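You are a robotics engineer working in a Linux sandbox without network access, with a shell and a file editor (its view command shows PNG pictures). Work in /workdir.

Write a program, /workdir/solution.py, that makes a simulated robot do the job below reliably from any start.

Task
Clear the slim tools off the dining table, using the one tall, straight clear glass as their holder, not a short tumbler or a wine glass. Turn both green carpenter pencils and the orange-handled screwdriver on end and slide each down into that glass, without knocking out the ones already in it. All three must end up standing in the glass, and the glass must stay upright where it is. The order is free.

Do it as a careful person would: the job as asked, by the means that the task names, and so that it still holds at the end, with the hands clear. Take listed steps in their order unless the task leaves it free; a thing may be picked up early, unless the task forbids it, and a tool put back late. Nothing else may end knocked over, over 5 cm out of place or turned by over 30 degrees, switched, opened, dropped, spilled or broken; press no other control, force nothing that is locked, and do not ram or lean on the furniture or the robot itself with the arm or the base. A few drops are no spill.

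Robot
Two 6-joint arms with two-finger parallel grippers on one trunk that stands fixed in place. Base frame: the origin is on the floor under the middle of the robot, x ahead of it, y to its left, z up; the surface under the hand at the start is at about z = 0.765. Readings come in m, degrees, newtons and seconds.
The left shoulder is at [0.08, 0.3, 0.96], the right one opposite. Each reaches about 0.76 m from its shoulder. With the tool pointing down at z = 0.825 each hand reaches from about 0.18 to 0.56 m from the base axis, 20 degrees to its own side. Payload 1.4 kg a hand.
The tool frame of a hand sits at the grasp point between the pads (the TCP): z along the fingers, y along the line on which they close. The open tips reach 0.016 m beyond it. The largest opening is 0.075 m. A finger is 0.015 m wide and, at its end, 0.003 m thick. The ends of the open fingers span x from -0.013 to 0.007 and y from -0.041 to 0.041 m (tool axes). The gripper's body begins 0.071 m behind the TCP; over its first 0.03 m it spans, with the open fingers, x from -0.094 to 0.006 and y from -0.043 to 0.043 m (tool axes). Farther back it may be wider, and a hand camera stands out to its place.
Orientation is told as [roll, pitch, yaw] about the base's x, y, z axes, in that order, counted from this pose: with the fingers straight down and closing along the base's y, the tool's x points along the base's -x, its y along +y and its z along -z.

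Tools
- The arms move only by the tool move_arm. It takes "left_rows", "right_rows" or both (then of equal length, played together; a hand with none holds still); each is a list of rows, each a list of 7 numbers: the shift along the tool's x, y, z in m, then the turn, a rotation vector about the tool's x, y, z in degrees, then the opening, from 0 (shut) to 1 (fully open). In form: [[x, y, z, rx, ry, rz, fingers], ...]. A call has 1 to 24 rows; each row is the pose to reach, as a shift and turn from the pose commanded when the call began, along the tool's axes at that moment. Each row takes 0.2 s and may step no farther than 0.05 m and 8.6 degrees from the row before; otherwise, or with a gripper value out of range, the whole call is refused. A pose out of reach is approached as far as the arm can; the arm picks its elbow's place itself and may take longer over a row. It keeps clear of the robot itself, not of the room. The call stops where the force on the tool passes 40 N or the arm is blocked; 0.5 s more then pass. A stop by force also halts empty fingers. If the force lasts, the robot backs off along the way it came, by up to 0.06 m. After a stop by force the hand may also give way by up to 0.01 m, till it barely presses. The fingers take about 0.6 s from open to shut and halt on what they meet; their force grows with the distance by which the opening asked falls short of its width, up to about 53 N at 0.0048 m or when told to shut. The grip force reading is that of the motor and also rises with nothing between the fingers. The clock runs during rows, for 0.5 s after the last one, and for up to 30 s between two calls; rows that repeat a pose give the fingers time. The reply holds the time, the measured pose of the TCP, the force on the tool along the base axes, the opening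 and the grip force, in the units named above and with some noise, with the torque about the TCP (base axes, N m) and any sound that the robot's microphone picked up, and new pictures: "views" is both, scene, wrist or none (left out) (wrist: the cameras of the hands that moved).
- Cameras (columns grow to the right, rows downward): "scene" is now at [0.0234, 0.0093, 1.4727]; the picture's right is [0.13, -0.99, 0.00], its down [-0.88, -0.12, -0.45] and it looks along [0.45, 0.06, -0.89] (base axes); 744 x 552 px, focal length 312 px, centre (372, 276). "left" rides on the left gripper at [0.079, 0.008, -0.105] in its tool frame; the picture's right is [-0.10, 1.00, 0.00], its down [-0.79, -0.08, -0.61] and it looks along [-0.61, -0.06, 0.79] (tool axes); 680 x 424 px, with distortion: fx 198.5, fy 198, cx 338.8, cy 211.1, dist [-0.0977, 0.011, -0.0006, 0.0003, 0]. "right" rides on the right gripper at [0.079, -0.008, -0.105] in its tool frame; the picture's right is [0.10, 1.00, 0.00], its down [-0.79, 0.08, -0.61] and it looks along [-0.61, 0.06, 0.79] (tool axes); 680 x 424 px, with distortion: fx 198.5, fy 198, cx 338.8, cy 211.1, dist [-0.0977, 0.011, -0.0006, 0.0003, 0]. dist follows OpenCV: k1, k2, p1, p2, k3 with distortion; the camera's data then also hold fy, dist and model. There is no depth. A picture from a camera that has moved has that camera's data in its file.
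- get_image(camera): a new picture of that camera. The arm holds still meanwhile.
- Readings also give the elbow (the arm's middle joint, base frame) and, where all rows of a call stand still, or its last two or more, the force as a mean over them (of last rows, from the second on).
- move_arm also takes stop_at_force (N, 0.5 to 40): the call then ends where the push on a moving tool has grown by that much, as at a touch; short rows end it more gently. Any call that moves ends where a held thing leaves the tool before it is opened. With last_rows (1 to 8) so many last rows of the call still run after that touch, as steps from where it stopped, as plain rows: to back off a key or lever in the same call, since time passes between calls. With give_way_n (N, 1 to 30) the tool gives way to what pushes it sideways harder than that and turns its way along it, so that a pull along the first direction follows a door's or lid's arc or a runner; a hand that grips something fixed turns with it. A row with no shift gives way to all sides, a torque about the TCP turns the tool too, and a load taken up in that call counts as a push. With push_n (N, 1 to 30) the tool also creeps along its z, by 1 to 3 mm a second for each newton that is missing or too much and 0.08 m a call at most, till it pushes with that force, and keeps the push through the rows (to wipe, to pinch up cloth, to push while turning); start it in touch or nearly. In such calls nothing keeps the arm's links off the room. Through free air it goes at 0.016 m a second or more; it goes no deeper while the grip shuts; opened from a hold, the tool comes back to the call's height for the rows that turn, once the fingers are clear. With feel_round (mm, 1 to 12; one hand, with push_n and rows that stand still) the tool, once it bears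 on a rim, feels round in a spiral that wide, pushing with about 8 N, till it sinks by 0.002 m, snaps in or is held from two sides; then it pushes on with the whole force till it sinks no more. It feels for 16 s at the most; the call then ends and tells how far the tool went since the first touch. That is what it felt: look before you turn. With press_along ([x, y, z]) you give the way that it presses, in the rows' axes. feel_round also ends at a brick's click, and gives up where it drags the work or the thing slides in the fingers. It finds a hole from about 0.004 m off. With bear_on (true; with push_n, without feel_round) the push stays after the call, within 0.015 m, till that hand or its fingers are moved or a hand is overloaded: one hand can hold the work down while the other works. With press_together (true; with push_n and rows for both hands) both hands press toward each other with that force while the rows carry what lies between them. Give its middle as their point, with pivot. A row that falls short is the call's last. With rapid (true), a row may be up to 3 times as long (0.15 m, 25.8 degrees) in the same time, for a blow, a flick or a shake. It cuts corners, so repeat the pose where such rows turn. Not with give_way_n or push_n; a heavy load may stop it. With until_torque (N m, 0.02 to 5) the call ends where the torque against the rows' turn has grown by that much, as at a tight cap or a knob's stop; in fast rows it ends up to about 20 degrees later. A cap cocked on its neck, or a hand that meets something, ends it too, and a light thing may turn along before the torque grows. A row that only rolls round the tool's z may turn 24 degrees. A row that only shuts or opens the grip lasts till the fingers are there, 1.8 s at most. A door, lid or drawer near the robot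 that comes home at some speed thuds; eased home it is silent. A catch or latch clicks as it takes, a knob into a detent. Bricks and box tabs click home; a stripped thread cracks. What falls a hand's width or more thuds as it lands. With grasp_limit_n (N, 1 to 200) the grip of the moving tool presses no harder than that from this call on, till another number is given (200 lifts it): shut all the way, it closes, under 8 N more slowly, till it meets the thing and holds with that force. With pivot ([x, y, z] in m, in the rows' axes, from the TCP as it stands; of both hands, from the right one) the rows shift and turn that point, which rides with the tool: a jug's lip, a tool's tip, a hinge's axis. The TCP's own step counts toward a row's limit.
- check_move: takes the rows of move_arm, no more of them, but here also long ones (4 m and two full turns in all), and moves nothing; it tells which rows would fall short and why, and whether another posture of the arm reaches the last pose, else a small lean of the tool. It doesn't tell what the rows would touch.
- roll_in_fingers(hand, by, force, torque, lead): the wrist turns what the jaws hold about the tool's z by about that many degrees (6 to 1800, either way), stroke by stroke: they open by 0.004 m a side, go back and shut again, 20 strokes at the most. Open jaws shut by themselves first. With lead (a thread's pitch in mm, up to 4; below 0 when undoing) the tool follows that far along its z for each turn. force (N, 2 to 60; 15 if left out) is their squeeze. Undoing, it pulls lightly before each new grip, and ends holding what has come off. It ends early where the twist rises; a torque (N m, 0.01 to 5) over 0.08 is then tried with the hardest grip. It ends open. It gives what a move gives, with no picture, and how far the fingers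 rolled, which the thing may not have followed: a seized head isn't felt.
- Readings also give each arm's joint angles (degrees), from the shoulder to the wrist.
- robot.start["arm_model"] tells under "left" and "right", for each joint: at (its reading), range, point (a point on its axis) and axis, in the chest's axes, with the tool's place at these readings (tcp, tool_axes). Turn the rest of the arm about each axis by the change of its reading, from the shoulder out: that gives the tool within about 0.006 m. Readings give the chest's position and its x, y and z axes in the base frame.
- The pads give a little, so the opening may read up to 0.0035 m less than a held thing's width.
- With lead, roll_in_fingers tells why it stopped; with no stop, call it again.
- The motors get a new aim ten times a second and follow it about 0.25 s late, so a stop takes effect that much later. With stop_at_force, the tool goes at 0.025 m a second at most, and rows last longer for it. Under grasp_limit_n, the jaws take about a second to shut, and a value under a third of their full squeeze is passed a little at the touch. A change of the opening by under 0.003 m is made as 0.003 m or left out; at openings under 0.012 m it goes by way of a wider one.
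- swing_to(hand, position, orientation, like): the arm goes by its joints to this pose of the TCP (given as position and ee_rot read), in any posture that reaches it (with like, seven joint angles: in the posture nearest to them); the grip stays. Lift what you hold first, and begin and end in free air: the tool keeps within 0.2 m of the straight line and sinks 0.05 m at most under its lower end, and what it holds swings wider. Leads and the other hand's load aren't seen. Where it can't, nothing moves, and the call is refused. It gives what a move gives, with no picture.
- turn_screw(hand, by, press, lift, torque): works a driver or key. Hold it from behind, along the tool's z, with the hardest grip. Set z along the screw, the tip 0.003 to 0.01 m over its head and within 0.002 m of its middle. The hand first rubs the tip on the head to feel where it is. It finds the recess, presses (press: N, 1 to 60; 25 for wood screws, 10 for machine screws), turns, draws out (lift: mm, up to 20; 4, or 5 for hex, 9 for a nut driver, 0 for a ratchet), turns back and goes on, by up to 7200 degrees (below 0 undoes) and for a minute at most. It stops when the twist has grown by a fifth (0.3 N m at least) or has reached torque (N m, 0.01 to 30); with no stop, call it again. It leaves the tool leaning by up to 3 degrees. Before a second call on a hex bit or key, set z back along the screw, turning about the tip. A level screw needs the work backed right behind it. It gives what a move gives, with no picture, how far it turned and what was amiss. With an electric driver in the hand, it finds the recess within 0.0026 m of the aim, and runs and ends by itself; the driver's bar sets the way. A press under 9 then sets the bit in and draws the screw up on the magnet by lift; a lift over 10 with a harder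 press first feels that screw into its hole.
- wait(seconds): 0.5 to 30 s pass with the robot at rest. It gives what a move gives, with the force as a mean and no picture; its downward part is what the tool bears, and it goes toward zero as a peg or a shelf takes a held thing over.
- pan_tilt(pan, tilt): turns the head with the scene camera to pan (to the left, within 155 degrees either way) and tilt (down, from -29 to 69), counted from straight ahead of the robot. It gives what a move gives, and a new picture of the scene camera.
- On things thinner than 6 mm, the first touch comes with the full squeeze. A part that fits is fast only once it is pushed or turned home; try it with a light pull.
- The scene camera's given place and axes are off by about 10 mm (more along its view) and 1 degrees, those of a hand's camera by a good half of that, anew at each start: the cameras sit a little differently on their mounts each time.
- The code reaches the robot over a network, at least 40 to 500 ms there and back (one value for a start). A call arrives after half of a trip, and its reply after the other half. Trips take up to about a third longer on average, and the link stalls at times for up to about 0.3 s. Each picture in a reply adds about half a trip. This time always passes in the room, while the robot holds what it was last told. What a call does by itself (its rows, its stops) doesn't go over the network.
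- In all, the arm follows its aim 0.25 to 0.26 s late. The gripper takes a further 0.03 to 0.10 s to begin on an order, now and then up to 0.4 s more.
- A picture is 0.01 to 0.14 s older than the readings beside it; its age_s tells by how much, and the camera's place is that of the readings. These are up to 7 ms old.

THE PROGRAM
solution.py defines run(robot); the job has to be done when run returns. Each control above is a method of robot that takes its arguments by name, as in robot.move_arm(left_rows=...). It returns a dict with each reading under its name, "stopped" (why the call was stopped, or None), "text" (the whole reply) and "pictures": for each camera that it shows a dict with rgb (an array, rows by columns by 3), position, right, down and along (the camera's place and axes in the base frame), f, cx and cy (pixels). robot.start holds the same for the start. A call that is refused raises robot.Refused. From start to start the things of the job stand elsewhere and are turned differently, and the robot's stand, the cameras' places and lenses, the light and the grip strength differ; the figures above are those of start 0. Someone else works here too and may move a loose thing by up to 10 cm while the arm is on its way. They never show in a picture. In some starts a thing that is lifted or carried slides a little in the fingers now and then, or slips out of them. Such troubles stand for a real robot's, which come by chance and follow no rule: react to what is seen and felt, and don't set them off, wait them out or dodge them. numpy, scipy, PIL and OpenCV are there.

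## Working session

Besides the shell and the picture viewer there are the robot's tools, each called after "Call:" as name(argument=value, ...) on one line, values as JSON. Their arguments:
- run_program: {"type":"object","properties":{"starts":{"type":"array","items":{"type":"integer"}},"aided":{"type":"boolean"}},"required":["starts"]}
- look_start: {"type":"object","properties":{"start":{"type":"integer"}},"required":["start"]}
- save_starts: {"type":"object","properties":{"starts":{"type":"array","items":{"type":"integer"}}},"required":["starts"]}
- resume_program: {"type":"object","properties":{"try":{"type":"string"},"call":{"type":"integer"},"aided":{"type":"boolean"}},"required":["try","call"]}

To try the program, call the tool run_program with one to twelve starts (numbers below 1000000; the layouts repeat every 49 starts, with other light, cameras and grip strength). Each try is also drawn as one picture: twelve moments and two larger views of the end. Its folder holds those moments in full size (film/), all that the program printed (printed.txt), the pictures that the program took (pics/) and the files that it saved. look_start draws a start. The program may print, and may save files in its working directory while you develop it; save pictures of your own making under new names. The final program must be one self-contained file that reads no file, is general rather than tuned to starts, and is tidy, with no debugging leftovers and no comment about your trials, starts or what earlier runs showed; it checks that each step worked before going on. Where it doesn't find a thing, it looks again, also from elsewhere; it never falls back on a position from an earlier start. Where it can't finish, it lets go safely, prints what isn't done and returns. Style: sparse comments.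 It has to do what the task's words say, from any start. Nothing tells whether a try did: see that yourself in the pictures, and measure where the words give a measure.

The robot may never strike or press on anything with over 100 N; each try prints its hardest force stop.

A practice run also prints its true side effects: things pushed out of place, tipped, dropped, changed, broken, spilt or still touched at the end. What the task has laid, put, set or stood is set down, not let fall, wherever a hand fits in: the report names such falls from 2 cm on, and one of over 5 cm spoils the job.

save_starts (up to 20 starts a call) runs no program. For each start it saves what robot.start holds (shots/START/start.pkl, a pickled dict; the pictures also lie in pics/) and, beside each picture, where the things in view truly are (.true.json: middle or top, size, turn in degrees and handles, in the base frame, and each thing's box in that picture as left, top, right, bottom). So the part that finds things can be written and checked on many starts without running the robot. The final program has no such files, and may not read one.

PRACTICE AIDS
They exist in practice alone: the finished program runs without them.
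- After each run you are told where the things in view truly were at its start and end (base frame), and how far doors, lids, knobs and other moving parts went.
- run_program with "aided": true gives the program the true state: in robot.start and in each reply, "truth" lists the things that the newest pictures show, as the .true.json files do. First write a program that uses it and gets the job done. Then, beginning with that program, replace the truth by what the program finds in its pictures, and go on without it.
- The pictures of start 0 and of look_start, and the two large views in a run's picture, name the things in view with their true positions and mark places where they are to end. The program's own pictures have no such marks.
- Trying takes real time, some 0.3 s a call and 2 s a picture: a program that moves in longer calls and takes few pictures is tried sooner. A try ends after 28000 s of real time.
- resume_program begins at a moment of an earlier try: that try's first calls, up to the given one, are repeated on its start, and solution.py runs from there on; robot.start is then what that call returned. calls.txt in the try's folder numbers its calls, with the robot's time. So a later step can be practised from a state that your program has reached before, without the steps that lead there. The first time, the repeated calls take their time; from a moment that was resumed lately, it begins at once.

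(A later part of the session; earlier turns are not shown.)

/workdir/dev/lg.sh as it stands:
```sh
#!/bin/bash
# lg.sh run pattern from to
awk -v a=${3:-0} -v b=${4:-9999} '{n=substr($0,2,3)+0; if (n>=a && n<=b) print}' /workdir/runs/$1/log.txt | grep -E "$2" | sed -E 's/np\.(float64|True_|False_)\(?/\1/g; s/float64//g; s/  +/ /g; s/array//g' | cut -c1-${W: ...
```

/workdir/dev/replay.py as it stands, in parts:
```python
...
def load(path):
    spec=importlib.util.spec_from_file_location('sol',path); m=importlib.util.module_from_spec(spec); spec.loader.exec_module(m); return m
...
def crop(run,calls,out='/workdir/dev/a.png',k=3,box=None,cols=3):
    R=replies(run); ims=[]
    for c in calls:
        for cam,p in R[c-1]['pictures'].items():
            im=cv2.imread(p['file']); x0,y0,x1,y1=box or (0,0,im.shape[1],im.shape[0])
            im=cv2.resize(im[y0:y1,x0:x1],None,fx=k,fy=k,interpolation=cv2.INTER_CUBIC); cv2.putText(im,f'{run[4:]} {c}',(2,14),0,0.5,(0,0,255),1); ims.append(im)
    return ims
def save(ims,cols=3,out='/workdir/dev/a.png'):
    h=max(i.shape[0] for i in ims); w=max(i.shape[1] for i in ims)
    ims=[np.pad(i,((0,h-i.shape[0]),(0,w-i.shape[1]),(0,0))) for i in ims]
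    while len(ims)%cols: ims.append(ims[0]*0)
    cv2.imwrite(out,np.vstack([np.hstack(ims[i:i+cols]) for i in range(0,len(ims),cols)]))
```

```bash
cd /workdir; cat > /tmp/c1.py <<'E'
import sys; sys.path.insert(0,'/workdir/dev')
from replay import *
save(crop('014_start24',[116,119,148,124],k=1),cols=2)
E
OMP_NUM_THREADS=1 python3 /tmp/c1.py; cat dev/trace.py | head -80
```

```text
import pickle as _pickle, time as _time
_T = dict(log=open("log.txt", "w"), truth=None, time=0.0, calls=0, t0=_time.process_time())
np.set_printoptions(precision=4, suppress=True, linewidth=200)
def trace(*a):
    print(f"[{_T['calls']:3d} {_T['time']:6.1f}]", *[round(float(x), 4) if isinstance(x, (float, np.floating)) else x for x in a], file=_T["log"], flush=True)
def trace_note(reply):
    _T["time"] = reply.get("time", _T["time"]); _T["calls"] += 1
    if "truth" in reply: _T["truth"] = reply["truth"]
    with open("replies.pkl", "ab") as f:
        _pickle.dump({k: (v if k != "pictures" else {c: {a: b for a, b in d.items() if a != "rgb"} for c, d in v.items()}) for k, v in reply.items()}, f)
def trace_reply(arm, reply, aim):
    trace_note(reply)
    q = joints(arm.hand, reply); p = forward(arm.hand, q)[0]
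    trace("   move", arm.hand[0], p.round(3), "lag", ((p - forward(arm.hand, aim)[0]) * 1000).round(1), "q", np.degrees(q).round(0), "w", reply[arm.hand + "_width"], "F", reply[arm.hand + "_force"], reply["stopped"] or "", ("SOUND " + str(reply.get("sound"))) if reply.get("sound") else "")
def trace_true(name):
    out = []
    for t in _T["truth"] or []:
        if name in t["name"]: out.append(t)
    return out
def _true_line(t, kind):
    import math
    y, p = math.radians(t["yaw"]), math.radians(t.get("tilt", 0) or 0)
    return np.array(t["centre"]), np.array([math.cos(y), math.sin(y), 0])
def trace_belief(job, what, seen):
    out = []
    for tool in job.tools:
        butt, way = tool.line(job.belief); mid = butt + way * tool.shape.length / 2
        ts = trace_true(tool.kind)
        if ts:
            t = min(ts, key=lambda t: np.linalg.norm(np.array(t["centre"]) - mid)); c, w = _true_line(t, tool.kind)
            out.append(f"{tool.name}: {((mid - c)[:2] * 1000).round(0)} {np.degrees(np.arctan2(np.cross(w, way)[2], w @ way)):.0f}d")
        else: out.append(f"{tool.name}: at {mid[:2].round(3)}")
    if job.room.glass is not None:
        ts = trace_true("tall glass")
        out.append(f"glass {((job.belief['glass'] - ts[0]['centre'][:2]) * 1000).round(0)}" if ts else f"glass at {job.belief['glass'].round(3)}")
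    trace("  look", what, seen, "|", " | ".join(out))
def trace_hold(job):
    arm, kind = job.carried[:2]
    hold = job.hold(); p, R = job.pose(arm); mid = p + R @ hold.point(hold.shape.length / 2); way = R @ hold.way
    ts = trace_true(kind); s = ""
    if ts:
        t = min(ts, key=lambda t: np.linalg.norm(np.array(t["centre"]) - mid))
        s = f"mid err {((mid - t['centre']) * 1000).round(0)} true tilt {t.get('tilt')} yaw {t['yaw']} mine tilt {np.degrees(np.arcsin(abs(way[2]))):.0f} yaw {np.degrees(np.arctan2(way[1], way[0])):.0f}"
    g = trace_true("tall glass")
    trace("   hold", (hold.state * [1000, 1000, 1000, 57.3, 57.3]).round(1), s, *((g[0]["centre"], g[0].get("tilt")) if g else ()))
def trace_room(job):
    r = job.room
    img = np.zeros(r.inland.shape + (3,), np.uint8); img[r.inland > 0] = 110; img[~r.seen] //= 2
    for (f, _), c in zip(r.prisms[::-1], ((255, 200, 0), (0, 255, 255), (0, 0, 255))): img[f == 0] = c
    for a, b, _ in r.rods.values():
        cv2.line(img, *[tuple(((p[:2] - r.CORNER) / r.CELL)[::-1].astype(int).tolist()) for p in (a, b)], (0, 255, 0), 2)
    if r.glass is not None: cv2.circle(img, tuple(((r.glass[:2] - r.CORNER) / r.CELL)[::-1].astype(int).tolist()), 6, (255, 255, 255), 1)
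    cv2.imwrite(f"room_{_T['calls']:03d}.png", img[::-1, ::-1])
```

View /workdir/dev/a.png

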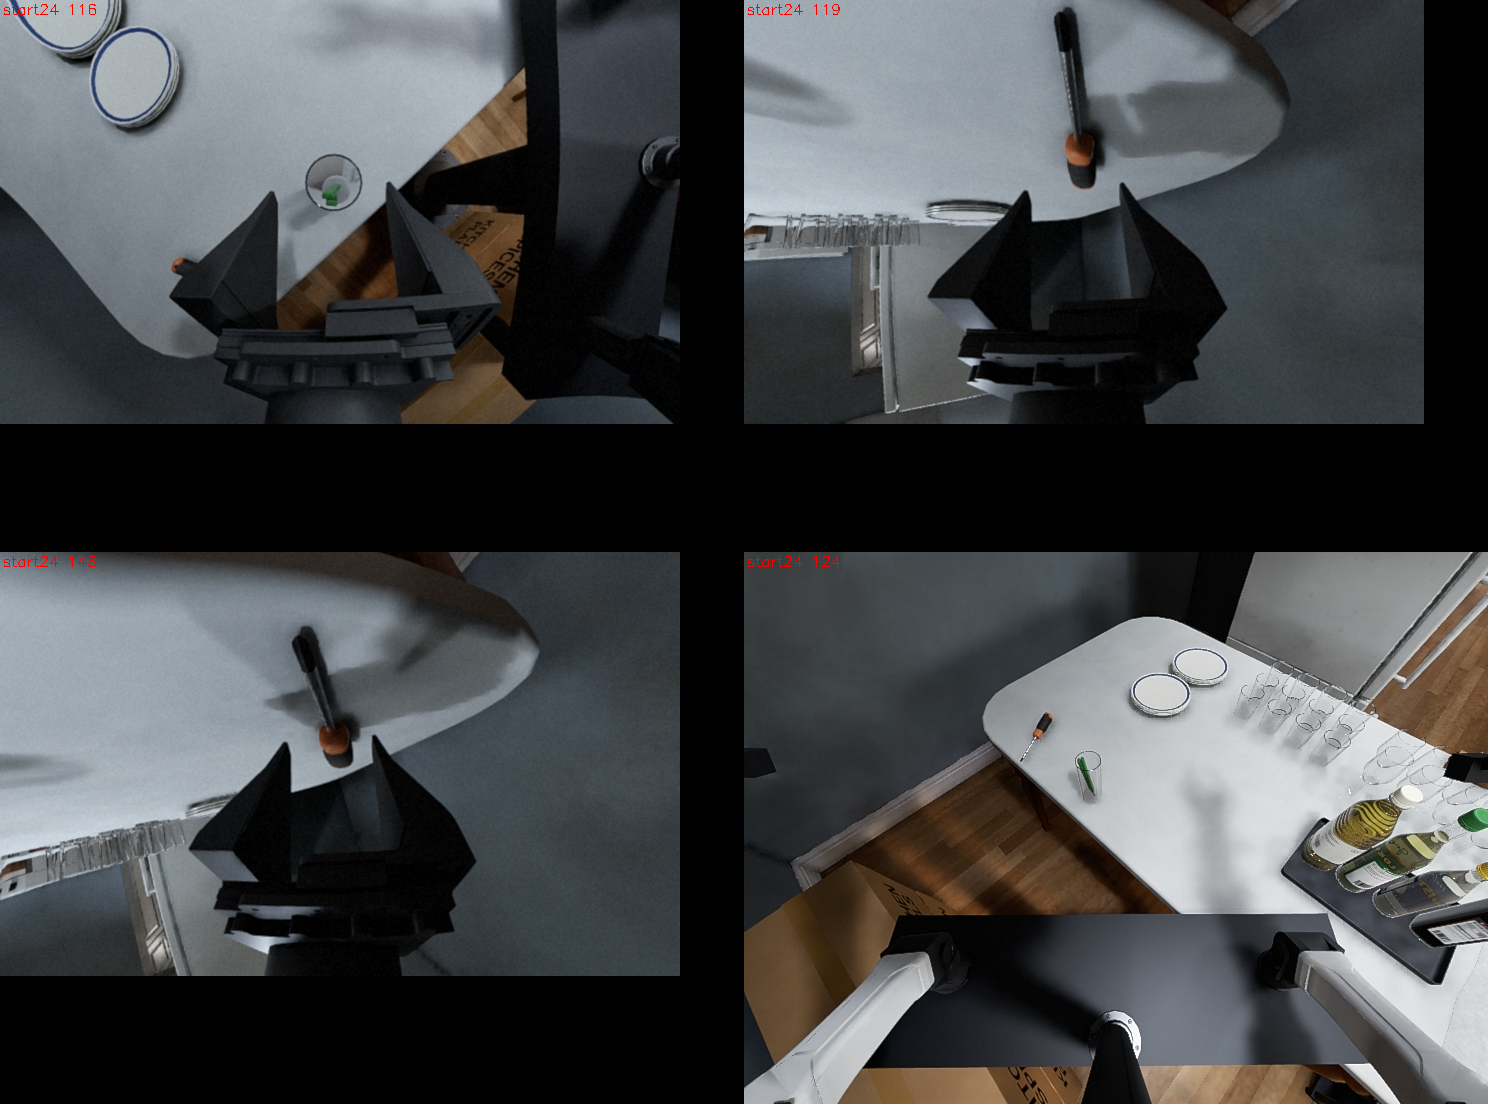

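```bash
cd /workdir; cat dev/shadow.py; ls -la dev/cache | head -30; for r in runs/01[234]_*; do echo $r; grep -B6 "no longer\|did not get over" $r/log.txt | grep -E "SETB|look " | sed -E 's/np\.(float64|True_|False_)\(?/\1/g' | cut -c1-150; done
```

```text
# Record the estimator's events of a run, then play them on another solution's estimator and compare with the truth.
import sys; sys.path.insert(0,'/workdir/dev')
from replay import *
import types,copy,contextlib
def record(run):
    cache=f'/workdir/dev/cache/{run}.pkl'
    if os.path.exists(cache): return pickle.load(open(cache,'rb'))
    S=load(f'/workdir/runs/{run}/solution.py'); R=replies(run); rob=Robot(R,10**6)
    S._T['log']=open(os.devnull,'w'); S.trace_room=lambda j:None; S.trace_note=lambda r:None
    E=[]; depth=[0]
    vi=S.View.__init__
    def vinit(self,reply,camera,arms): vi(self,reply,camera,arms); self.call=next(i for i,r in enumerate(R) if r is reply)+1
    S.View.__init__=vinit
    def ctx(job): return dict(call=rob.n,stowed=dict(job.stowed),top=job.room.glass_top,q={h:a.q.copy() for h,a in job.arms.items()})
    def wrap(name,make,after=False):
        f=getattr(S.Job,name)
        def g(job,*a,**k):
            if not after and not depth[0]: E.append((make(job,*a,**k),ctx(job)))
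            depth[0]+=name in('notice',)
            try: r=f(job,*a,**k)
            finally: depth[0]-=name in('notice',)
            if after: E.append((make(job,*a,**k),ctx(job)))
            return r
        setattr(S.Job,name,g)
    wrap('notice',lambda j,v:('notice',v.call,v.camera))
    wrap('see_held',lambda j,vs:('work',[(v.call,v.camera) for v in vs],j._play))
    law=S.Job.look_at_work
    def law2(job,play): job._play=play; return law(job,play)
    S.Job.look_at_work=law2
    wrap('travel',lambda j,arm,*a,**k:('travel',arm.hand),True)
    wrap('map_room',lambda j:('map',[v.call for v in j.views],None if j.room.glass is None else j.belief['glass'].copy()))
    wrap('let_go',lambda j,o:('let_go',))
    tt=S.Job.touch_table
    pk=S.Job.pick
    def pick(job,tool,plan): job._tool=tool; return pk(job,tool,plan)
    S.Job.pick=pick
    wrap('touch_table',lambda j,arm,*a:('touch',arm.hand,None if j.carried else (j._tool.kind,j.belief[j._tool.name][:2].copy())),True)
    job=S.Job(rob)
    try:
        with contextlib.redirect_stdout(None): job.work()
    except Stop: pass
    os.makedirs('/workdir/dev/cache',exist_ok=True); pickle.dump(E,open(cache,'wb'))
    return E
def truth_at(R,call,name):
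    for r in R[:call][::-1]:
        ts=[t for t in r.get('truth',[]) if name in t['name']]
        if ts or r is not R[call-1] and 'truth' in r: return ts
    return []
def play(run,path='/workdir/solution.py',patch=None,log=False,upto=10**6):
    E=record(run); R=replies(run); S=load(path)
    S._T['log']=open(os.devnull,'w'); S.trace_room=lambda j:None; S.trace_note=lambda r:None
    if patch: patch(S)
    rob=Robot(R,0); job=S.Job(rob); out=[]
    up=S.Belief.update
    def update(self,misfit,gate=np.inf):
        c0=self.cover; r=up(self,misfit,gate)
        if 0<gate<np.inf and r<gate: out.append(dict(kind='s',who=sys._getframe(1).f_code.co_name,s=r,ld=np.linalg.slogdet(c0+1e-14*np.eye(len(c0)))[1]-np.linalg.slogdet(self.cover+1e-14*np.eye(len(c0)))[1]))
        return r
    S.Belief.update=update
    def V(call,cam):
        r=fill(R[call-1]); m=[x for x in R[:call] if 'left_joint angles' in x][-1]
        arms={h:types.SimpleNamespace(q=S.joints(h,m),width=m[h+'_width']) for h in S.SIDE}
        return job.belief.correct(S.View(r,cam,arms))
    lastq={h:a.q for h,a in job.arms.items()}
    for k,(e,c) in enumerate(E):
        if c['call']>upto: break
        S._T['calls']=c['call']; S._T['truth']=R[c['call']-1].get('truth')
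        if log: S._T['log']=sys.stdout if log[0]<=c['call']<=log[1] else open(os.devnull,'w')
        job.stowed=c['stowed']; job.room.glass_top=c['top']
        for h,a in job.arms.items(): a.q=c['q'][h]
        if e[0]=='notice':
            if job.room.inland is None:
                vs=[V(x[1],'scene') for x,_ in E[:3]][::-1]; job.views=vs; job.room.scan(vs); job.room.furnish(vs[-1],[],[])
            job.notice(V(e[1],e[2]))
        elif e[0]=='map':
            job.views=[V(x,'scene') for x in e[1]]
            if e[2] is not None and (job.room.glass is None or np.linalg.norm(job.belief['glass']-e[2])>0.04):
                job.belief.reset('glass',e[2],0.1); job.room.glass=S.vector(*e[2],0); job.see_glass(job.views[-1],0.25)
            if sum(x[0]=='map' for x,_ in E[:k])<2: job.map_room()
        elif e[0]=='travel':
            if hasattr(job.belief,'moved'): job.belief.moved(e[1],c['q'][e[1]])
            else: job.belief.loosen(e[1]+' offset',0.003)
        elif e[0]=='touch':
            if e[2]:
                t=min(job.lying(e[2][0]),key=lambda t:np.linalg.norm(job.belief[t.name][:2]-e[2][1]),default=None); ts=truth_at(R,c['call'],e[2][0])
                if t and ts:
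                    b,w=t.line(job.belief); tt=min(ts,key=lambda x:np.linalg.norm(x['centre']-b-0.07*w))
                    if w@S.level(np.radians(tt['yaw']))<0: print('FLIPPED',run,c['call'])
            if hasattr(job,'felt_table') and e[2]: job.felt_table(job.arms[e[1]])
            if e[2]:
                tool=min(job.lying(e[2][0]),key=lambda t:np.linalg.norm(job.belief[t.name][:2]-e[2][1]),default=None)
                if tool is None: print('lost',run,c['call']); break
                arm=job.arms[e[1]]
                job.belief.reset('hold',S.Hold.of(tool.kind,*tool.line(job.belief),*job.pose(arm)).state,getattr(S,'TAKEN',{}).get(tool.kind,[0.003,0.002,0.001,0.04,0.015]))
                job.carried=S.Carried(arm,tool.kind,None,[]); job.tools.remove(tool); job.refresh(); n=0
        elif e[0]=='let_go': job.carried=None
        elif e[0]=='work':
            vs=[V(*x) for x in e[1]]; pics=iter(vs); job.picture=lambda *a:next(pics); job.check_grip=lambda:None
            g,h=job.look_at_work(e[2])
            p,A=job.pose(job.carried.arm); hold=job.hold(); mid=p+A@hold.point(hold.shape.length/2); way=A@hold.way
            ts=truth_at(R,c['call'],job.carried.kind); gs=truth_at(R,c['call'],'tall glass')
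            if ts and gs and abs(way[2])>0.8:
                t=min(ts,key=lambda t:np.linalg.norm(np.array(t['centre'])-mid))
                tw=S.unit(np.array(t['centre'])-t['handles'][0]) if job.carried.kind=='screwdriver' else way
                s=-np.sign(way[2])*hold.shape.length/2; ge=np.r_[job.belief['glass']-gs[0]['centre'][:2],0]
                foot=(mid+s*way)-(np.array(t['centre'])+s*tw)-ge; top=(mid-s*way)-(np.array(t['centre'])-s*tw)-ge
                hd=S.unit(A[:,2]*(1,1,0)); F=np.array([hd,np.cross(S.UP,hd),S.UP]); foot,top=F@foot-(job.carried.kind=='screwdriver')*np.array([0.009,0,0]),F@top
                pass
                out.append(dict(hd=np.degrees(np.arctan2(hd[1],hd[0])),hand=job.carried.arm.hand,hold=hold.state*[1000,1000,1000,57.3,57.3],run=run,call=c['call'],kind=job.carried.kind,n=n,seen=h,foot=foot*1000,top=top*1000,z=mid[2]-abs(s),play=e[2])); n+=1
    b=job.belief
    for h in S.SIDE: out.append(dict(kind='end',**{k:(b[h+' '+k].copy(),b.cover[b.slots[h+' '+k],b.slots[h+' '+k]].copy()) for k in('sag','offset','camera')}))
    return out
def report(out,show=8):
    for w in sorted({x['who'] for x in out if x['kind']=='s'}):
        v=np.array([x['s'] for x in out if x['kind']=='s' and x['who']==w]); print(w,len(v),'mean',v.mean().round(2),'99%',np.percentile(v,99).round(1),end=' | ')
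    print('NLL',round(sum(x['s']+x['ld'] for x in out if x['kind']=='s')),'n',sum(x['kind']=='s' for x in out))
    for kind in('pencil','screwdriver'):
        o=[x for x in out if x['kind']==kind and x['play']<1 and x['z']>0.915]
        xy=np.array([np.hypot(*x['foot'][:2]) for x in o]); z=np.array([x['foot'][2] for x in o]); tp=np.array([np.hypot(*x['top'][:2]) for x in o])
        print(kind,len(o),'unseen',sum(not x['seen'] for x in o),'foot xy med/90/max',np.percentile(xy,[50,90,100]).round(1),'top',np.percentile(tp,[50,90,100]).round(1),'z mean/sd/max',z.mean().round(1),z.std().round(1),np.abs(z).max().round(1))
        for x in o:
            if np.hypot(*x['foot'][:2])>show or abs(x['foot'][2])>show+1: print('   ',x['run'],x['call'],x['n'],x['seen'],x['foot'].round(0),x['top'].round(0),x['hand'],round(x['hd']),x['hold'].round(0))
def _job(a):
    try: return play(*a)
    except Exception as ex:
        import traceback; traceback.print_exc(); return []
def batch(runs,patch=None,path='/workdir/solution.py'):
    import multiprocessing as mp
    with mp.Pool(os.cpu_count()) as p: return sum(p.map(_job,[(r,path,patch) for r in runs],1),[])
RUNS=[r for r in sorted(os.listdir('/workdir/runs')) if r[:3]>='012' and r not in('013_start13','013_start17','011_start7') and os.path.exists(f'/workdir/runs/{r}/replies.pkl')]
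if __name__=='__main__':
    report(batch(RUNS))
total 212
drwxr-xr-x 2 agent agent  4096 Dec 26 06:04 .
drwxr-xr-x 3 agent agent  4096 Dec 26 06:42 ..
-rw-r--r-- 1 agent agent 21407 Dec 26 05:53 012_start7.pkl
-rw-r--r-- 1 agent agent 26950 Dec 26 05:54 013_start11.pkl
-rw-r--r-- 1 agent agent 26739 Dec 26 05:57 013_start14.pkl
-rw-r--r-- 1 agent agent 16086 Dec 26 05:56 013_start15.pkl
-rw-r--r-- 1 agent agent 15670 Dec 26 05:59 013_start16.pkl
-rw-r--r-- 1 agent agent 23106 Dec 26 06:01 013_start18.pkl
-rw-r--r-- 1 agent agent 21382 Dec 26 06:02 013_start19.pkl
-rw-r--r-- 1 agent agent 23602 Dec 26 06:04 013_start20.pkl
-rw-r--r-- 1 agent agent 16569 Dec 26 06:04 013_start21.pkl
runs/012_start7
[ 18   56.9]   look right {'screwdriver 3', 'pencil 1', 'pencil 2'} | pencil 1: [1. 5.] -0d | pencil 2: [2. 5.] 0d | screwdriver 3: [-1.  2.] 1d | gla
[ 20   58.8]   look right {'pencil 1'} | pencil 1: [1. 6.] -0d | pencil 2: [52. 83.] 2d | screwdriver 3: [-1.  2.] 1d | glass [0. 2.]
[ 20   58.8] SETBACK the pencil is no longer where it was
[125  265.6]   look right {'screwdriver 3'} | screwdriver 3: [-0.  0.] 0d | glass [-0.  2.]
[127  267.4]   look right set() | screwdriver 3: [-0.  0.] 0d | glass [-0.  2.]
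[127  267.4] SETBACK the screwdriver is no longer where it was
[139  303.2]   look right {'screwdriver 3'} | screwdriver 3: [0. 0.] 0d | glass [0. 1.]
[141  305.0]   look right set() | screwdriver 3: [0. 1.] 0d | glass [1. 2.]
[141  305.0] SETBACK the screwdriver is no longer where it was
runs/013_start11
runs/013_start13
[268  564.1]   look right {'pencil 8', 'pencil 10'} | screwdriver 3: [-1. -6.] 0d | pencil 8: [ 2. -4.] -1d | pencil 10: [-0. -2.] -0d | glass [317.  
[270  566.0]   look right {'pencil 8', 'pencil 10'} | screwdriver 3: [-1. -6.] 0d | pencil 8: [-13.   9.] -6d | pencil 10: [ 1. -1.] -0d | glass [317.
[270  566.0] SETBACK the pencil is no longer where it was
[519 1088.4]   look right {'pencil 18'} | screwdriver 3: [-1. -7.] -0d | pencil 18: [-0. -7.] 0d | glass [316.  -3.]
[521 1090.3]   look right {'pencil 18'} | screwdriver 3: [-1. -7.] -0d | pencil 18: [ 1. -6.] -0d | glass [316.  -2.]
[521 1090.3] SETBACK the pencil is no longer where it was
runs/013_start14
runs/013_start15
runs/013_start16
runs/013_start17
[ 20   75.2]   look right {'screwdriver 3'} | pencil 1: [-7.  2.] 0d | pencil 2: [ 6. 62.] -1d | screwdriver 3: [-5. -1.] 1d | glass [ 269. -152.]
[ 20   75.2] SETBACK the pencil is no longer where it was
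runs/013_start18
runs/013_start19
runs/013_start20
runs/013_start21
runs/014_start13
runs/014_start17
runs/014_start22
runs/014_start23
runs/014_start24
[119  328.0]   look left set() | screwdriver 3: [-2. -3.] 2d | glass [-5.  1.]
[119  328.0] SETBACK the screwdriver is no longer where it was
[146  435.4]   look left {'screwdriver 3'} | screwdriver 3: [-1. -2.] 1d | glass [-4.  1.]
[148  438.3]   look left set() | screwdriver 3: [-1. -2.] 1d | glass [-4.  1.]
[148  438.3] SETBACK the screwdriver is no longer where it was
[185  587.9]   look left {'screwdriver 3'} | screwdriver 3: [ 0. -2.] 1d | glass [-4.  2.]
[187  590.7]   look left set() | screwdriver 3: [ 0. -2.] 1d | glass [-4.  2.]
[187  590.7] SETBACK the screwdriver is no longer where it was
[212  679.5]   look left {'screwdriver 3'} | screwdriver 3: [-0. -1.] 1d | glass [-4.  2.]
[214  682.3]   look left set() | screwdriver 3: [-0. -1.] 1d | glass [-4.  2.]
[214  682.3] SETBACK the screwdriver is no longer where it was
[239  765.4]   look left set() | screwdriver 3: [-0. -1.] 1d | glass [-4.  2.]
[239  765.4] SETBACK the screwdriver is no longer where it was
runs/014_start25
[ 20   69.5]   look right {'pencil 1'} | pencil 1: [-18. -10.] -1d | pencil 2: [-9. -1.] -1d | screwdriver 3: [-0. -3.] -2d | glass [-7. -2.]
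[ 22   71.2]   look right set() | pencil 1: [-13.  59.] -1d | pencil 2: [-9. -1.] -1d | screwdriver 3: [-0. -3.] -2d | glass [-7. -2.]
[ 22   71.2] SETBACK the pencil is no longer where it was
[ 45  130.3]   look right {'pencil 2'} | pencil 1: [-6.  1.] -1d | pencil 2: [10. -5.] -1d | screwdriver 3: [ 1. -5.] -2d | glass [-5. -6.]
[ 45  130.3] SETBACK the hand did not get over the pencil
runs/014_start26
runs/014_start27
[107  227.3]   look right {'screwdriver 3'} | screwdriver 3: [3. 6.] -0d | glass [1. 3.]
[109  229.1]   look right set() | screwdriver 3: [3. 6.] -0d | glass [1. 3.]
[109  229.1] SETBACK the screwdriver is no longer where it was
[120  268.3]   look right {'screwdriver 3'} | screwdriver 3: [2. 6.] -0d | glass [0. 3.]
[122  270.1]   look right set() | screwdriver 3: [2. 6.] -1d | glass [1. 3.]
[122  270.1] SETBACK the screwdriver is no longer where it was
runs/014_start28
runs/014_start29
[132  308.4]   look left {'screwdriver 3'} | screwdriver 3: [ 6. 19.] 2d | glass [ 9. 11.]
[134  310.4]   look left set() | screwdriver 3: [ 6. 19.] 2d | glass [ 9. 11.]
[134  310.4] SETBACK the screwdriver is no longer where it was
[145  347.9]   look left {'screwdriver 3'} | screwdriver 3: [ 6. 20.] 2d | glass [ 8. 11.]
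[147  349.9]   look left set() | screwdriver 3: [ 6. 20.] 2d | glass [ 8. 11.]
[147  349.9] SETBACK the screwdriver is no longer where it was
[158  389.4]   look left {'screwdriver 3'} | screwdriver 3: [ 6. 20.] 1d | glass [ 8. 12.]
[160  391.4]   look left set() | screwdriver 3: [ 6. 20.] 1d | glass [ 8. 12.]
[160  391.4] SETBACK the screwdriver is no longer where it was
```

```bash
cd /workdir; cat > /tmp/c1.py <<'E'
import sys; sys.path.insert(0,'/workdir/dev')
from replay import *
b=(170,0,510,280)
save(crop('012_start7',[125,127],k=1.3,box=b)+crop('014_start27',[107,109],k=1.3,box=b)+crop('014_start29',[132,134],k=1.3,box=b)+crop('014_start24',[185,187],k=1.3,box=b),cols=4)
E
OMP_NUM_THREADS=1 python3 /tmp/c1.py; W=200 dev/lg.sh 014_start29 "PLAN|lying screw|look|rim|fingert" 118 136;  W=200 dev/lg.sh 014_start27 "PLAN|lying screw|look|rim|fingert" 104 110
```

```text
[122 268.5] fingertip 1 0.3087
[122 268.5] fingertip -1 0.1685
[122 268.5] rim right 0.9476 [ 2.5 -1.3 0. ] 1.9239
[122 268.5] lying screwdriver [(([0.577, 0.06 ]), True_, 2.0)] [(3.1, 0, 0)]
[122 268.5] look right {'glass', 'screwdriver 3'} | screwdriver 3: [ 7. 19.] 2d | glass [ 9. 11.]
[127 286.1] rim scene 0.6694 [1.3 1.2 0. ] 1.1448
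[127 286.1] lying screwdriver [(([0.585, 0.063]), True_, 2.0)] [(0.5, 0, 0)]
[127 286.1] look scene {'glass', 'screwdriver 3'} | screwdriver 3: [ 7. 19.] 2d | glass [ 9. 11.]
[127 286.1] rim scene 0.7064 [-1.2 -0. 0. ] 0.4596
[127 286.1] lying screwdriver [(([0.585, 0.063]), True_, 2.0)] [(0.5, 0, 0)]
[127 286.1] look scene {'glass', 'screwdriver 3'} | screwdriver 3: [ 7. 19.] 2d | glass [ 9. 11.]
[127 286.1] rim scene 0.6967 [1.3 1.2 0. ] 1.0461
[127 286.1] lying screwdriver [(([0.585, 0.063]), True_, 2.0)] [(1.0, 0, 0)]
[127 286.1] look scene {'glass', 'screwdriver 3'} | screwdriver 3: [ 7. 19.] 2d | glass [ 9. 11.]
[127 286.1] PLAN screwdriver 3 Plan(cost=4.074093827736229), hand='left', grip=Grip(at=0.055, side=1, tilt=-35, lean=0, skew=0, cost=0.5833333333333334), target=(([0.4721, 0.1121, 0.7805]), ([-0.7071,
[129 299.1] rim scene 0.6558 [0. 1.2 0. ] 0.5455
[129 299.1] lying screwdriver [(([0.585, 0.063]), True_, 2.0)] [(0.5, 0, 0)]
[129 299.1] look scene {'glass', 'screwdriver 3'} | screwdriver 3: [ 7. 19.] 2d | glass [ 9. 11.]
[130 299.1] fingertip 1 2.2828
[130 299.1] lying screwdriver [] []
[130 299.1] look left set() | screwdriver 3: [ 7. 20.] 2d | glass [ 9. 11.]
[130 299.1] PLAN screwdriver 3 Plan(cost=4.076079718167529), hand='left', grip=Grip(at=0.055, side=1, tilt=-35, lean=0, skew=0, cost=0.5833333333333334), target=(([0.4721, 0.1121, 0.7805]), ([-0.7071,
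[132 308.4] lying screwdriver [(([0.583, 0.056]), True_, 1.3)] [(9.5, 0, 0)]
[132 308.4] look left {'screwdriver 3'} | screwdriver 3: [ 6. 19.] 2d | glass [ 9. 11.]
[134 310.4] lying screwdriver [(([0.574, 0.059]), False_, 0.0)] [(30.9, 0, 0)]
[134 310.4] look left set() | screwdriver 3: [ 6. 19.] 2d | glass [ 9. 11.]
[104 217.3] rim scene 0.827 [0. 1.2 0. ] 0.5815
[104 217.3] lying screwdriver [(([ 0.552, -0.028]), True_, 2.0)] [(0.3, 0, 0)]
[104 217.3] look scene {'screwdriver 3', 'glass'} | screwdriver 3: [3. 6.] 0d | glass [0. 3.]
[105 217.3] fingertip -1 0.8692
[105 217.3] lying screwdriver [(([ 0.554, -0.022]), False_, 0.0)] [(12.1, 0, 0)]
[105 217.3] look right {'screwdriver 3'} | screwdriver 3: [3. 6.] -0d | glass [1. 3.]
[105 217.3] PLAN screwdriver 3 Plan(cost=3.774128940927372), hand='right', grip=Grip(at=0.055, side=1, tilt=-35, lean=0, skew=0, cost=0.5833333333333334), target=(([0.4721, 0.1121, 0.7805]), ([-0.7071
[107 227.3] lying screwdriver [(([ 0.552, -0.03 ]), True_, 2.0)] [(3.8, 0, 0)]
[107 227.3] look right {'screwdriver 3'} | screwdriver 3: [3. 6.] -0d | glass [1. 3.]
[109 229.1] lying screwdriver [(([ 0.544, -0.036]), False_, 0.0)] [(31.8, 0, 0)]
[109 229.1] look right set() | screwdriver 3: [3. 6.] -0d | glass [1. 3.]
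```

View /workdir/dev/a.png

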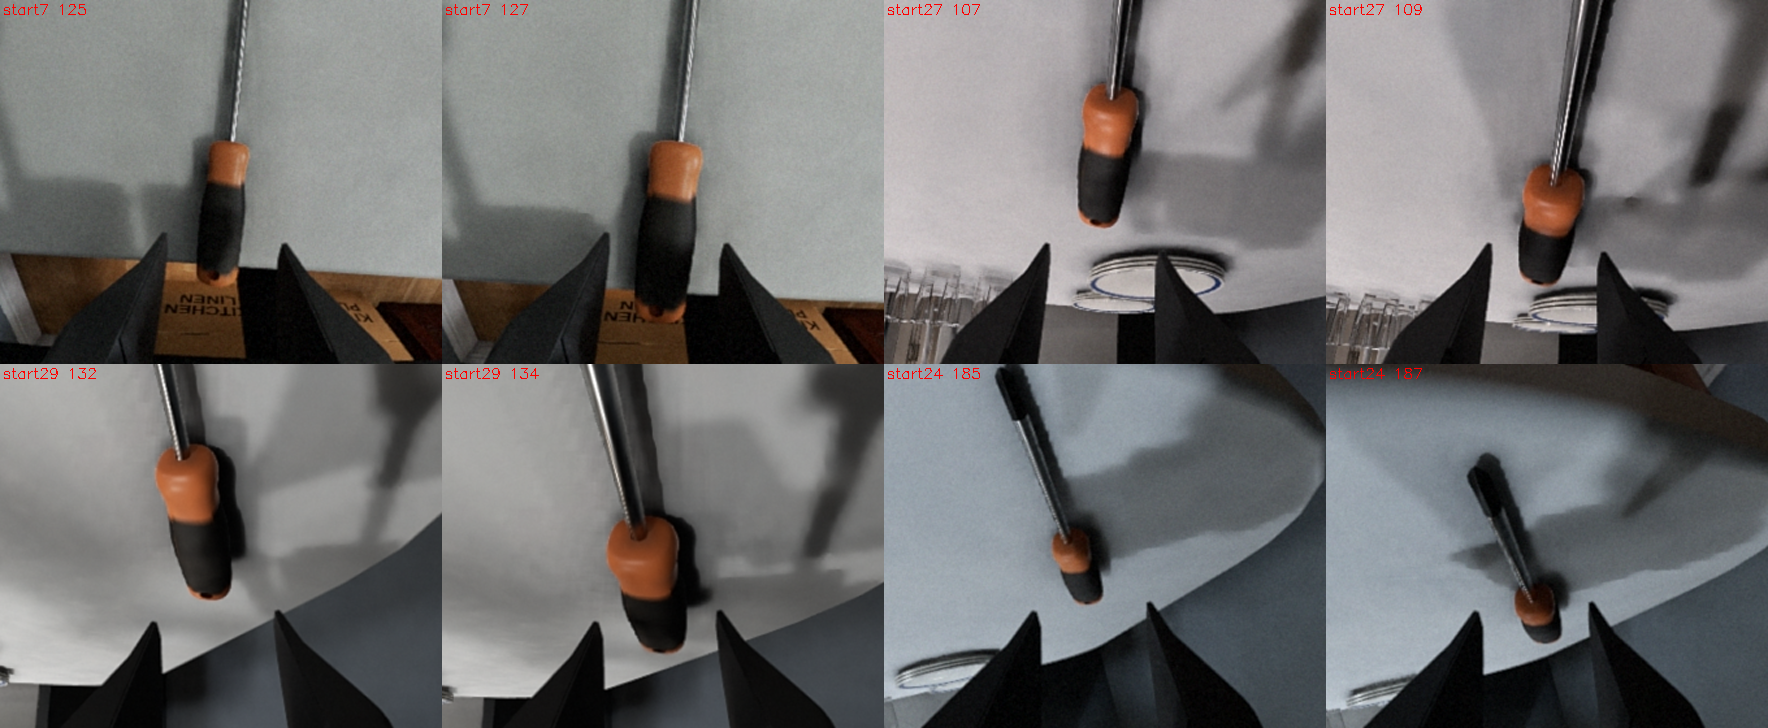

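```bash
cd /workdir; W=200 dev/lg.sh 014_start24 "lying pencil" 124 124; cat > /tmp/c1.py <<'E'
import sys; sys.path.insert(0,'/workdir/dev')
from replay import *
save(crop('014_start24',[123],k=1.6),cols=1)
import json
P=[]
for s in range(40):
    for f in glob.glob(f'/workdir/shots/{s}/**/*scene*.true.json',recursive=True):
        d=json.load(open(f)); d=d if isinstance(d,list) else d.get('things',d)
        for t in d:
            if 'pencil' in t['name'] or 'screwdriver' in t['name']: P.append(t['centre'][:2])
P=np.array(P); print(len(P),P.min(0),P.max(0)); r=np.minimum(np.hypot(P[:,0]-0.08,P[:,1]-0.3),np.hypot(P[:,0]-0.08,P[:,1]+0.3)); print(np.sort(r)[-10:].round(3), np.sort(np.hypot(*P.T))[-6:])
E
OMP_NUM_THREADS=1 python3 /tmp/c1.py; cat src/p4_room.py
```

```text
[124 344.4] lying pencil [(([ 0.446, -0.985]), False_, 1.7)] []
[124 344.4] lying pencil [(([ 0.448, -0.959]), True_, 0.0), (([ 0.439, -0.973]), False_, 1.0), (([ 0.459, -0.948]), False_, 1.3)] []
[124 344.4] lying pencil [] []
120 [ 0.094 -0.575] [0.783 0.518]
[0.485 0.491 0.506 0.511 0.514 0.519 0.519 0.551 0.66  0.708] [0.67469178 0.67501852 0.68213928 0.71498811 0.77919446 0.81224688]
# Obstacles and paths

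def hidden(view, points, margin=0.01):
    """Which points the robot itself covers in this picture."""
    reach = np.linalg.norm(points - view.eye, axis=-1)
    rays = (points - view.eye) / reach[..., None]
    covered = np.zeros(reach.shape, bool)
    for hand in SIDE:
        if hand != view.camera:
            centres, radii = balls(hand, view.q[hand], view.width[hand])
            for centre, radius in zip([*centres, mount(hand)], [*radii, 0.06]):
                along = rays @ (centre - view.eye)
                miss = dot(centre - view.eye, centre - view.eye) - along ** 2
                covered |= (miss < (radius + margin) ** 2) & (along > 0) & (along < reach)
    share = (PLATE_HIGH[2] - view.eye[2]) / np.minimum(rays[..., 2], -1e-6)
    over = view.eye[:2] + share[..., None] * rays[..., :2]
    on_plate = np.all((over > PLATE_LOW[:2] - margin) & (over < PLATE_HIGH[:2] + margin), -1)
    return covered | on_plate & (share > 0) & (share < reach)


def behind_glass(view, points, glass, top=RIM):
    """Which points show within the outline of the glass."""
    axis = glass + np.linspace(TABLE, top, 12)[:, None] * UP - view.eye
    rays = unit(points - view.eye)[..., None, :]
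    return np.linalg.norm(np.cross(rays, axis), axis=-1).min(-1) < GLASS_RADIUS + 0.008


def crowding(gap, wanted, least):
    """Cost of having less room than wanted; endless under least."""
    return np.where(gap < least, np.inf, np.square(np.clip((wanted - gap) / (wanted - least), 0, None)))


class Room:
    """The table's outline and what stands on it, as upright prisms and lying rods."""

    CELL, CORNER = 0.005, np.array([-0.4, -1.1])

    def __init__(self, belief):
        self.belief = belief
        xs, ys = (self.CORNER[i] + self.CELL * np.arange(n) for i, n in enumerate((320, 440)))
        self.cells = vector(xs[:, None], ys[None], TABLE)
        plate = np.all((self.cells > PLATE_LOW - UP) & (self.cells < PLATE_HIGH), -1)
        self.fixed = [(self.distances(plate), PLATE_HIGH[2]), (self.distances(self.disc((-0.02, 0), 0.06)), 1.6),
                      (self.distances(self.disc(mount("left"), 0.045) | self.disc(mount("right"), 0.045)), 0.99)]
        self.prisms, self.inland, self.free = [], None, None
        self.glass, self.glass_top, self.rods = None, RIM, {}

    def disc(self, centre, radius):
        return np.linalg.norm(self.cells[..., :2] - np.asarray(centre)[:2], axis=-1) < radius

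    def distances(self, mask):
        return ndimage.distance_transform_edt(~mask) * self.CELL if mask.any() else np.ones(mask.shape)

    def lookup(self, field, points):
        index = (points[..., :2] - self.CORNER) / self.CELL
        return ndimage.map_coordinates(field, index.reshape(-1, 2).T, order=1, mode="nearest").reshape(index.shape[:-1])

    def morph(self, mask, operation, size):
        kernel = cv2.getStructuringElement(cv2.MORPH_ELLIPSE, (int(size / self.CELL) | 1,) * 2)
        return cv2.morphologyEx(mask.astype(np.uint8), operation, kernel) > 0

    def larger(self, mask, area):
        labels = ndimage.label(mask, np.ones((3, 3)))[0]
        return mask & (np.bincount(labels.ravel())[labels] * self.CELL ** 2 > area)

    def hulls(self, mask):
        outlines = cv2.findContours(mask.astype(np.uint8), cv2.RETR_EXTERNAL, cv2.CHAIN_APPROX_SIMPLE)[0]
        filled = np.zeros(mask.shape, np.uint8)
        for outline in outlines:
            cv2.fillConvexPoly(filled, cv2.convexHull(outline), 1)
        return filled > 0

    def scan(self, views):
        """Finds the table as the hull of the largest bright plain area, and what covers it."""
        seen, white, floor = np.zeros((3,) + self.cells.shape[:2])
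        for view in views:
            shown = view.shows(self.cells) & ~hidden(view, self.cells, 0.02)
            seen += shown
            white += shown * view.sample(view.white, self.cells)
            floor += shown & (view.sample(view.orange, self.cells) > 0.1)
        self.seen, self.covered = seen > 0, white + floor < 0.5 * seen
        labels, count = ndimage.label(self.morph(white > 0.5 * seen, cv2.MORPH_OPEN, 0.04))
        if not count:
            raise Trouble("the table is not in sight")
        table = self.hulls(labels == np.bincount(labels[labels > 0]).argmax())
        self.inland = self.distances(~table) - self.distances(table)

    def furnish(self, view, tools, rims):
        """Broad dark areas count as bottles, other marks as plates; tools and the glass are left out."""
        covered = self.covered.copy()
        spots = self.cells[covered]
        own = np.zeros(len(spots), bool) if self.glass is None else behind_glass(view, spots, self.glass, self.glass_top)
        for a, b in tools:
            own |= to_segment(spots, a, b) < 0.045
        covered[covered] = ~own
        solid = self.morph(self.morph(covered, cv2.MORPH_CLOSE, 0.02), cv2.MORPH_OPEN, 0.025)
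        seeds = self.morph(solid, cv2.MORPH_OPEN, 0.065) & (self.inland > 0.035)
        tall = self.morph(ndimage.binary_dilation(seeds, iterations=60, mask=solid), cv2.MORPH_CLOSE, 0.12)
        tall, low = self.hulls(self.larger(tall, 0.012)), self.larger(covered & (self.inland > 0.035), 0.0005)
        tall |= (self.distances(tall) < 0.06) & ~self.seen
        glasses = np.any([self.disc(rim, 0.04) for rim in rims] + [np.zeros_like(low)], 0)
        self.prisms = [(self.distances(tall), TABLE + 0.32), (self.distances(glasses), TABLE + 0.18),
                       (self.distances(low), TABLE + 0.04)]
        self.free = np.minimum(self.inland, self.distances(tall | low | glasses | ~self.seen))

    def from_things(self, points, skip=()):
        z = points[..., 2]
        gaps = [np.hypot(self.lookup(field, points), np.maximum(z - top, 0)) for field, top in self.fixed + self.prisms]
        if self.glass is not None and "glass" not in skip:
            outside = np.linalg.norm(points[..., :2] - self.glass[:2], axis=-1) - GLASS_RADIUS
            gaps.append(np.hypot(np.maximum(outside, 0), np.maximum(z - self.glass_top, 0)))
        gaps += [to_segment(points, a, b) - radius for name, (a, b, radius) in self.rods.items() if name not in skip]
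        return np.min(gaps, 0)

    def gaps(self, hand, q, width, load=(), skip=()):
        """Room around each ball of the arm: to the things and the parked other arm, and to the table."""
        centres, radii = balls(hand, self.belief.true_joints(hand, q), width, load)
        other = chain("left" if hand == "right" else "right", PARKED)
        parked = [to_segment(centres, other[i][0], other[j][0]) - 0.09 for i, j in ((0, 1), (1, 2), (2, 5))]
        return np.min([self.from_things(centres, skip), *parked], 0) - radii, centres[..., 2] - TABLE - radii

    def route(self, hand, start, goal, width, load=()):
        """A smooth joint path that keeps its distance, found by bending a Bezier curve at random."""
        t = np.linspace(0, 1, 40)[:, None]
        basis = np.array([1, 4, 6, 4, 1]) * t ** np.arange(5) * (1 - t) ** np.arange(4, -1, -1)
        random = np.random.default_rng(0)
        best = np.linspace(start, goal, 5)
        for scale in (0.7, 0.7, 0.5, 0.5, 0.35, 0.25, 0.2, 0.15, 0.1, 0.1):
            knots = np.tile(best, (50, 1, 1))
            knots[1:, 1:4] += scale * random.random((49, 1, 1)) * (random.normal(size=(49, 3, 6)) * 0.6
                                                                    + random.normal(size=(49, 1, 6)))
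            knots[1:8, 1:4, 1] = best[1:4, 1] - scale * np.linspace(0.2, 1.5, 7)[:, None]
            knots[:, 1:4] = np.clip(knots[:, 1:4], LOWEST + 0.06, HIGHEST - 0.06)
            paths = basis @ knots
            things, table = self.gaps(hand, paths, width, load)
            gap = np.minimum(things.min(-1), table.min(-1) + 0.01)
            places = forward(hand, paths)[0]
            steps = np.linalg.norm(np.diff(paths, axis=1), axis=-1) + 3 * np.linalg.norm(np.diff(places, axis=1), axis=-1)
            toll = 1 + 12 * np.square(np.clip(1 - gap / 0.07, 0, None)) + 200 * np.clip(1 - gap / 0.02, 0, None)
            if len(load):
                toll += 30 * np.clip(0.08 - self.lookup(self.inland, places), 0, 0.1) + 3 * (places[..., 2] - TABLE)
            choice = np.argmin(dot(steps, toll[:, 1:] + toll[:, :-1]))
            best, path, gap = knots[choice], paths[choice], gap[choice]
        trace("   route", hand, "gap", gap.min(), "ends", gap[0], gap[-1])
        if gap.min() < min(0.01, gap[0] - 0.004, gap[-1] - 0.004):
            raise Trouble(f"no free path for the {hand} arm")
        return path
```

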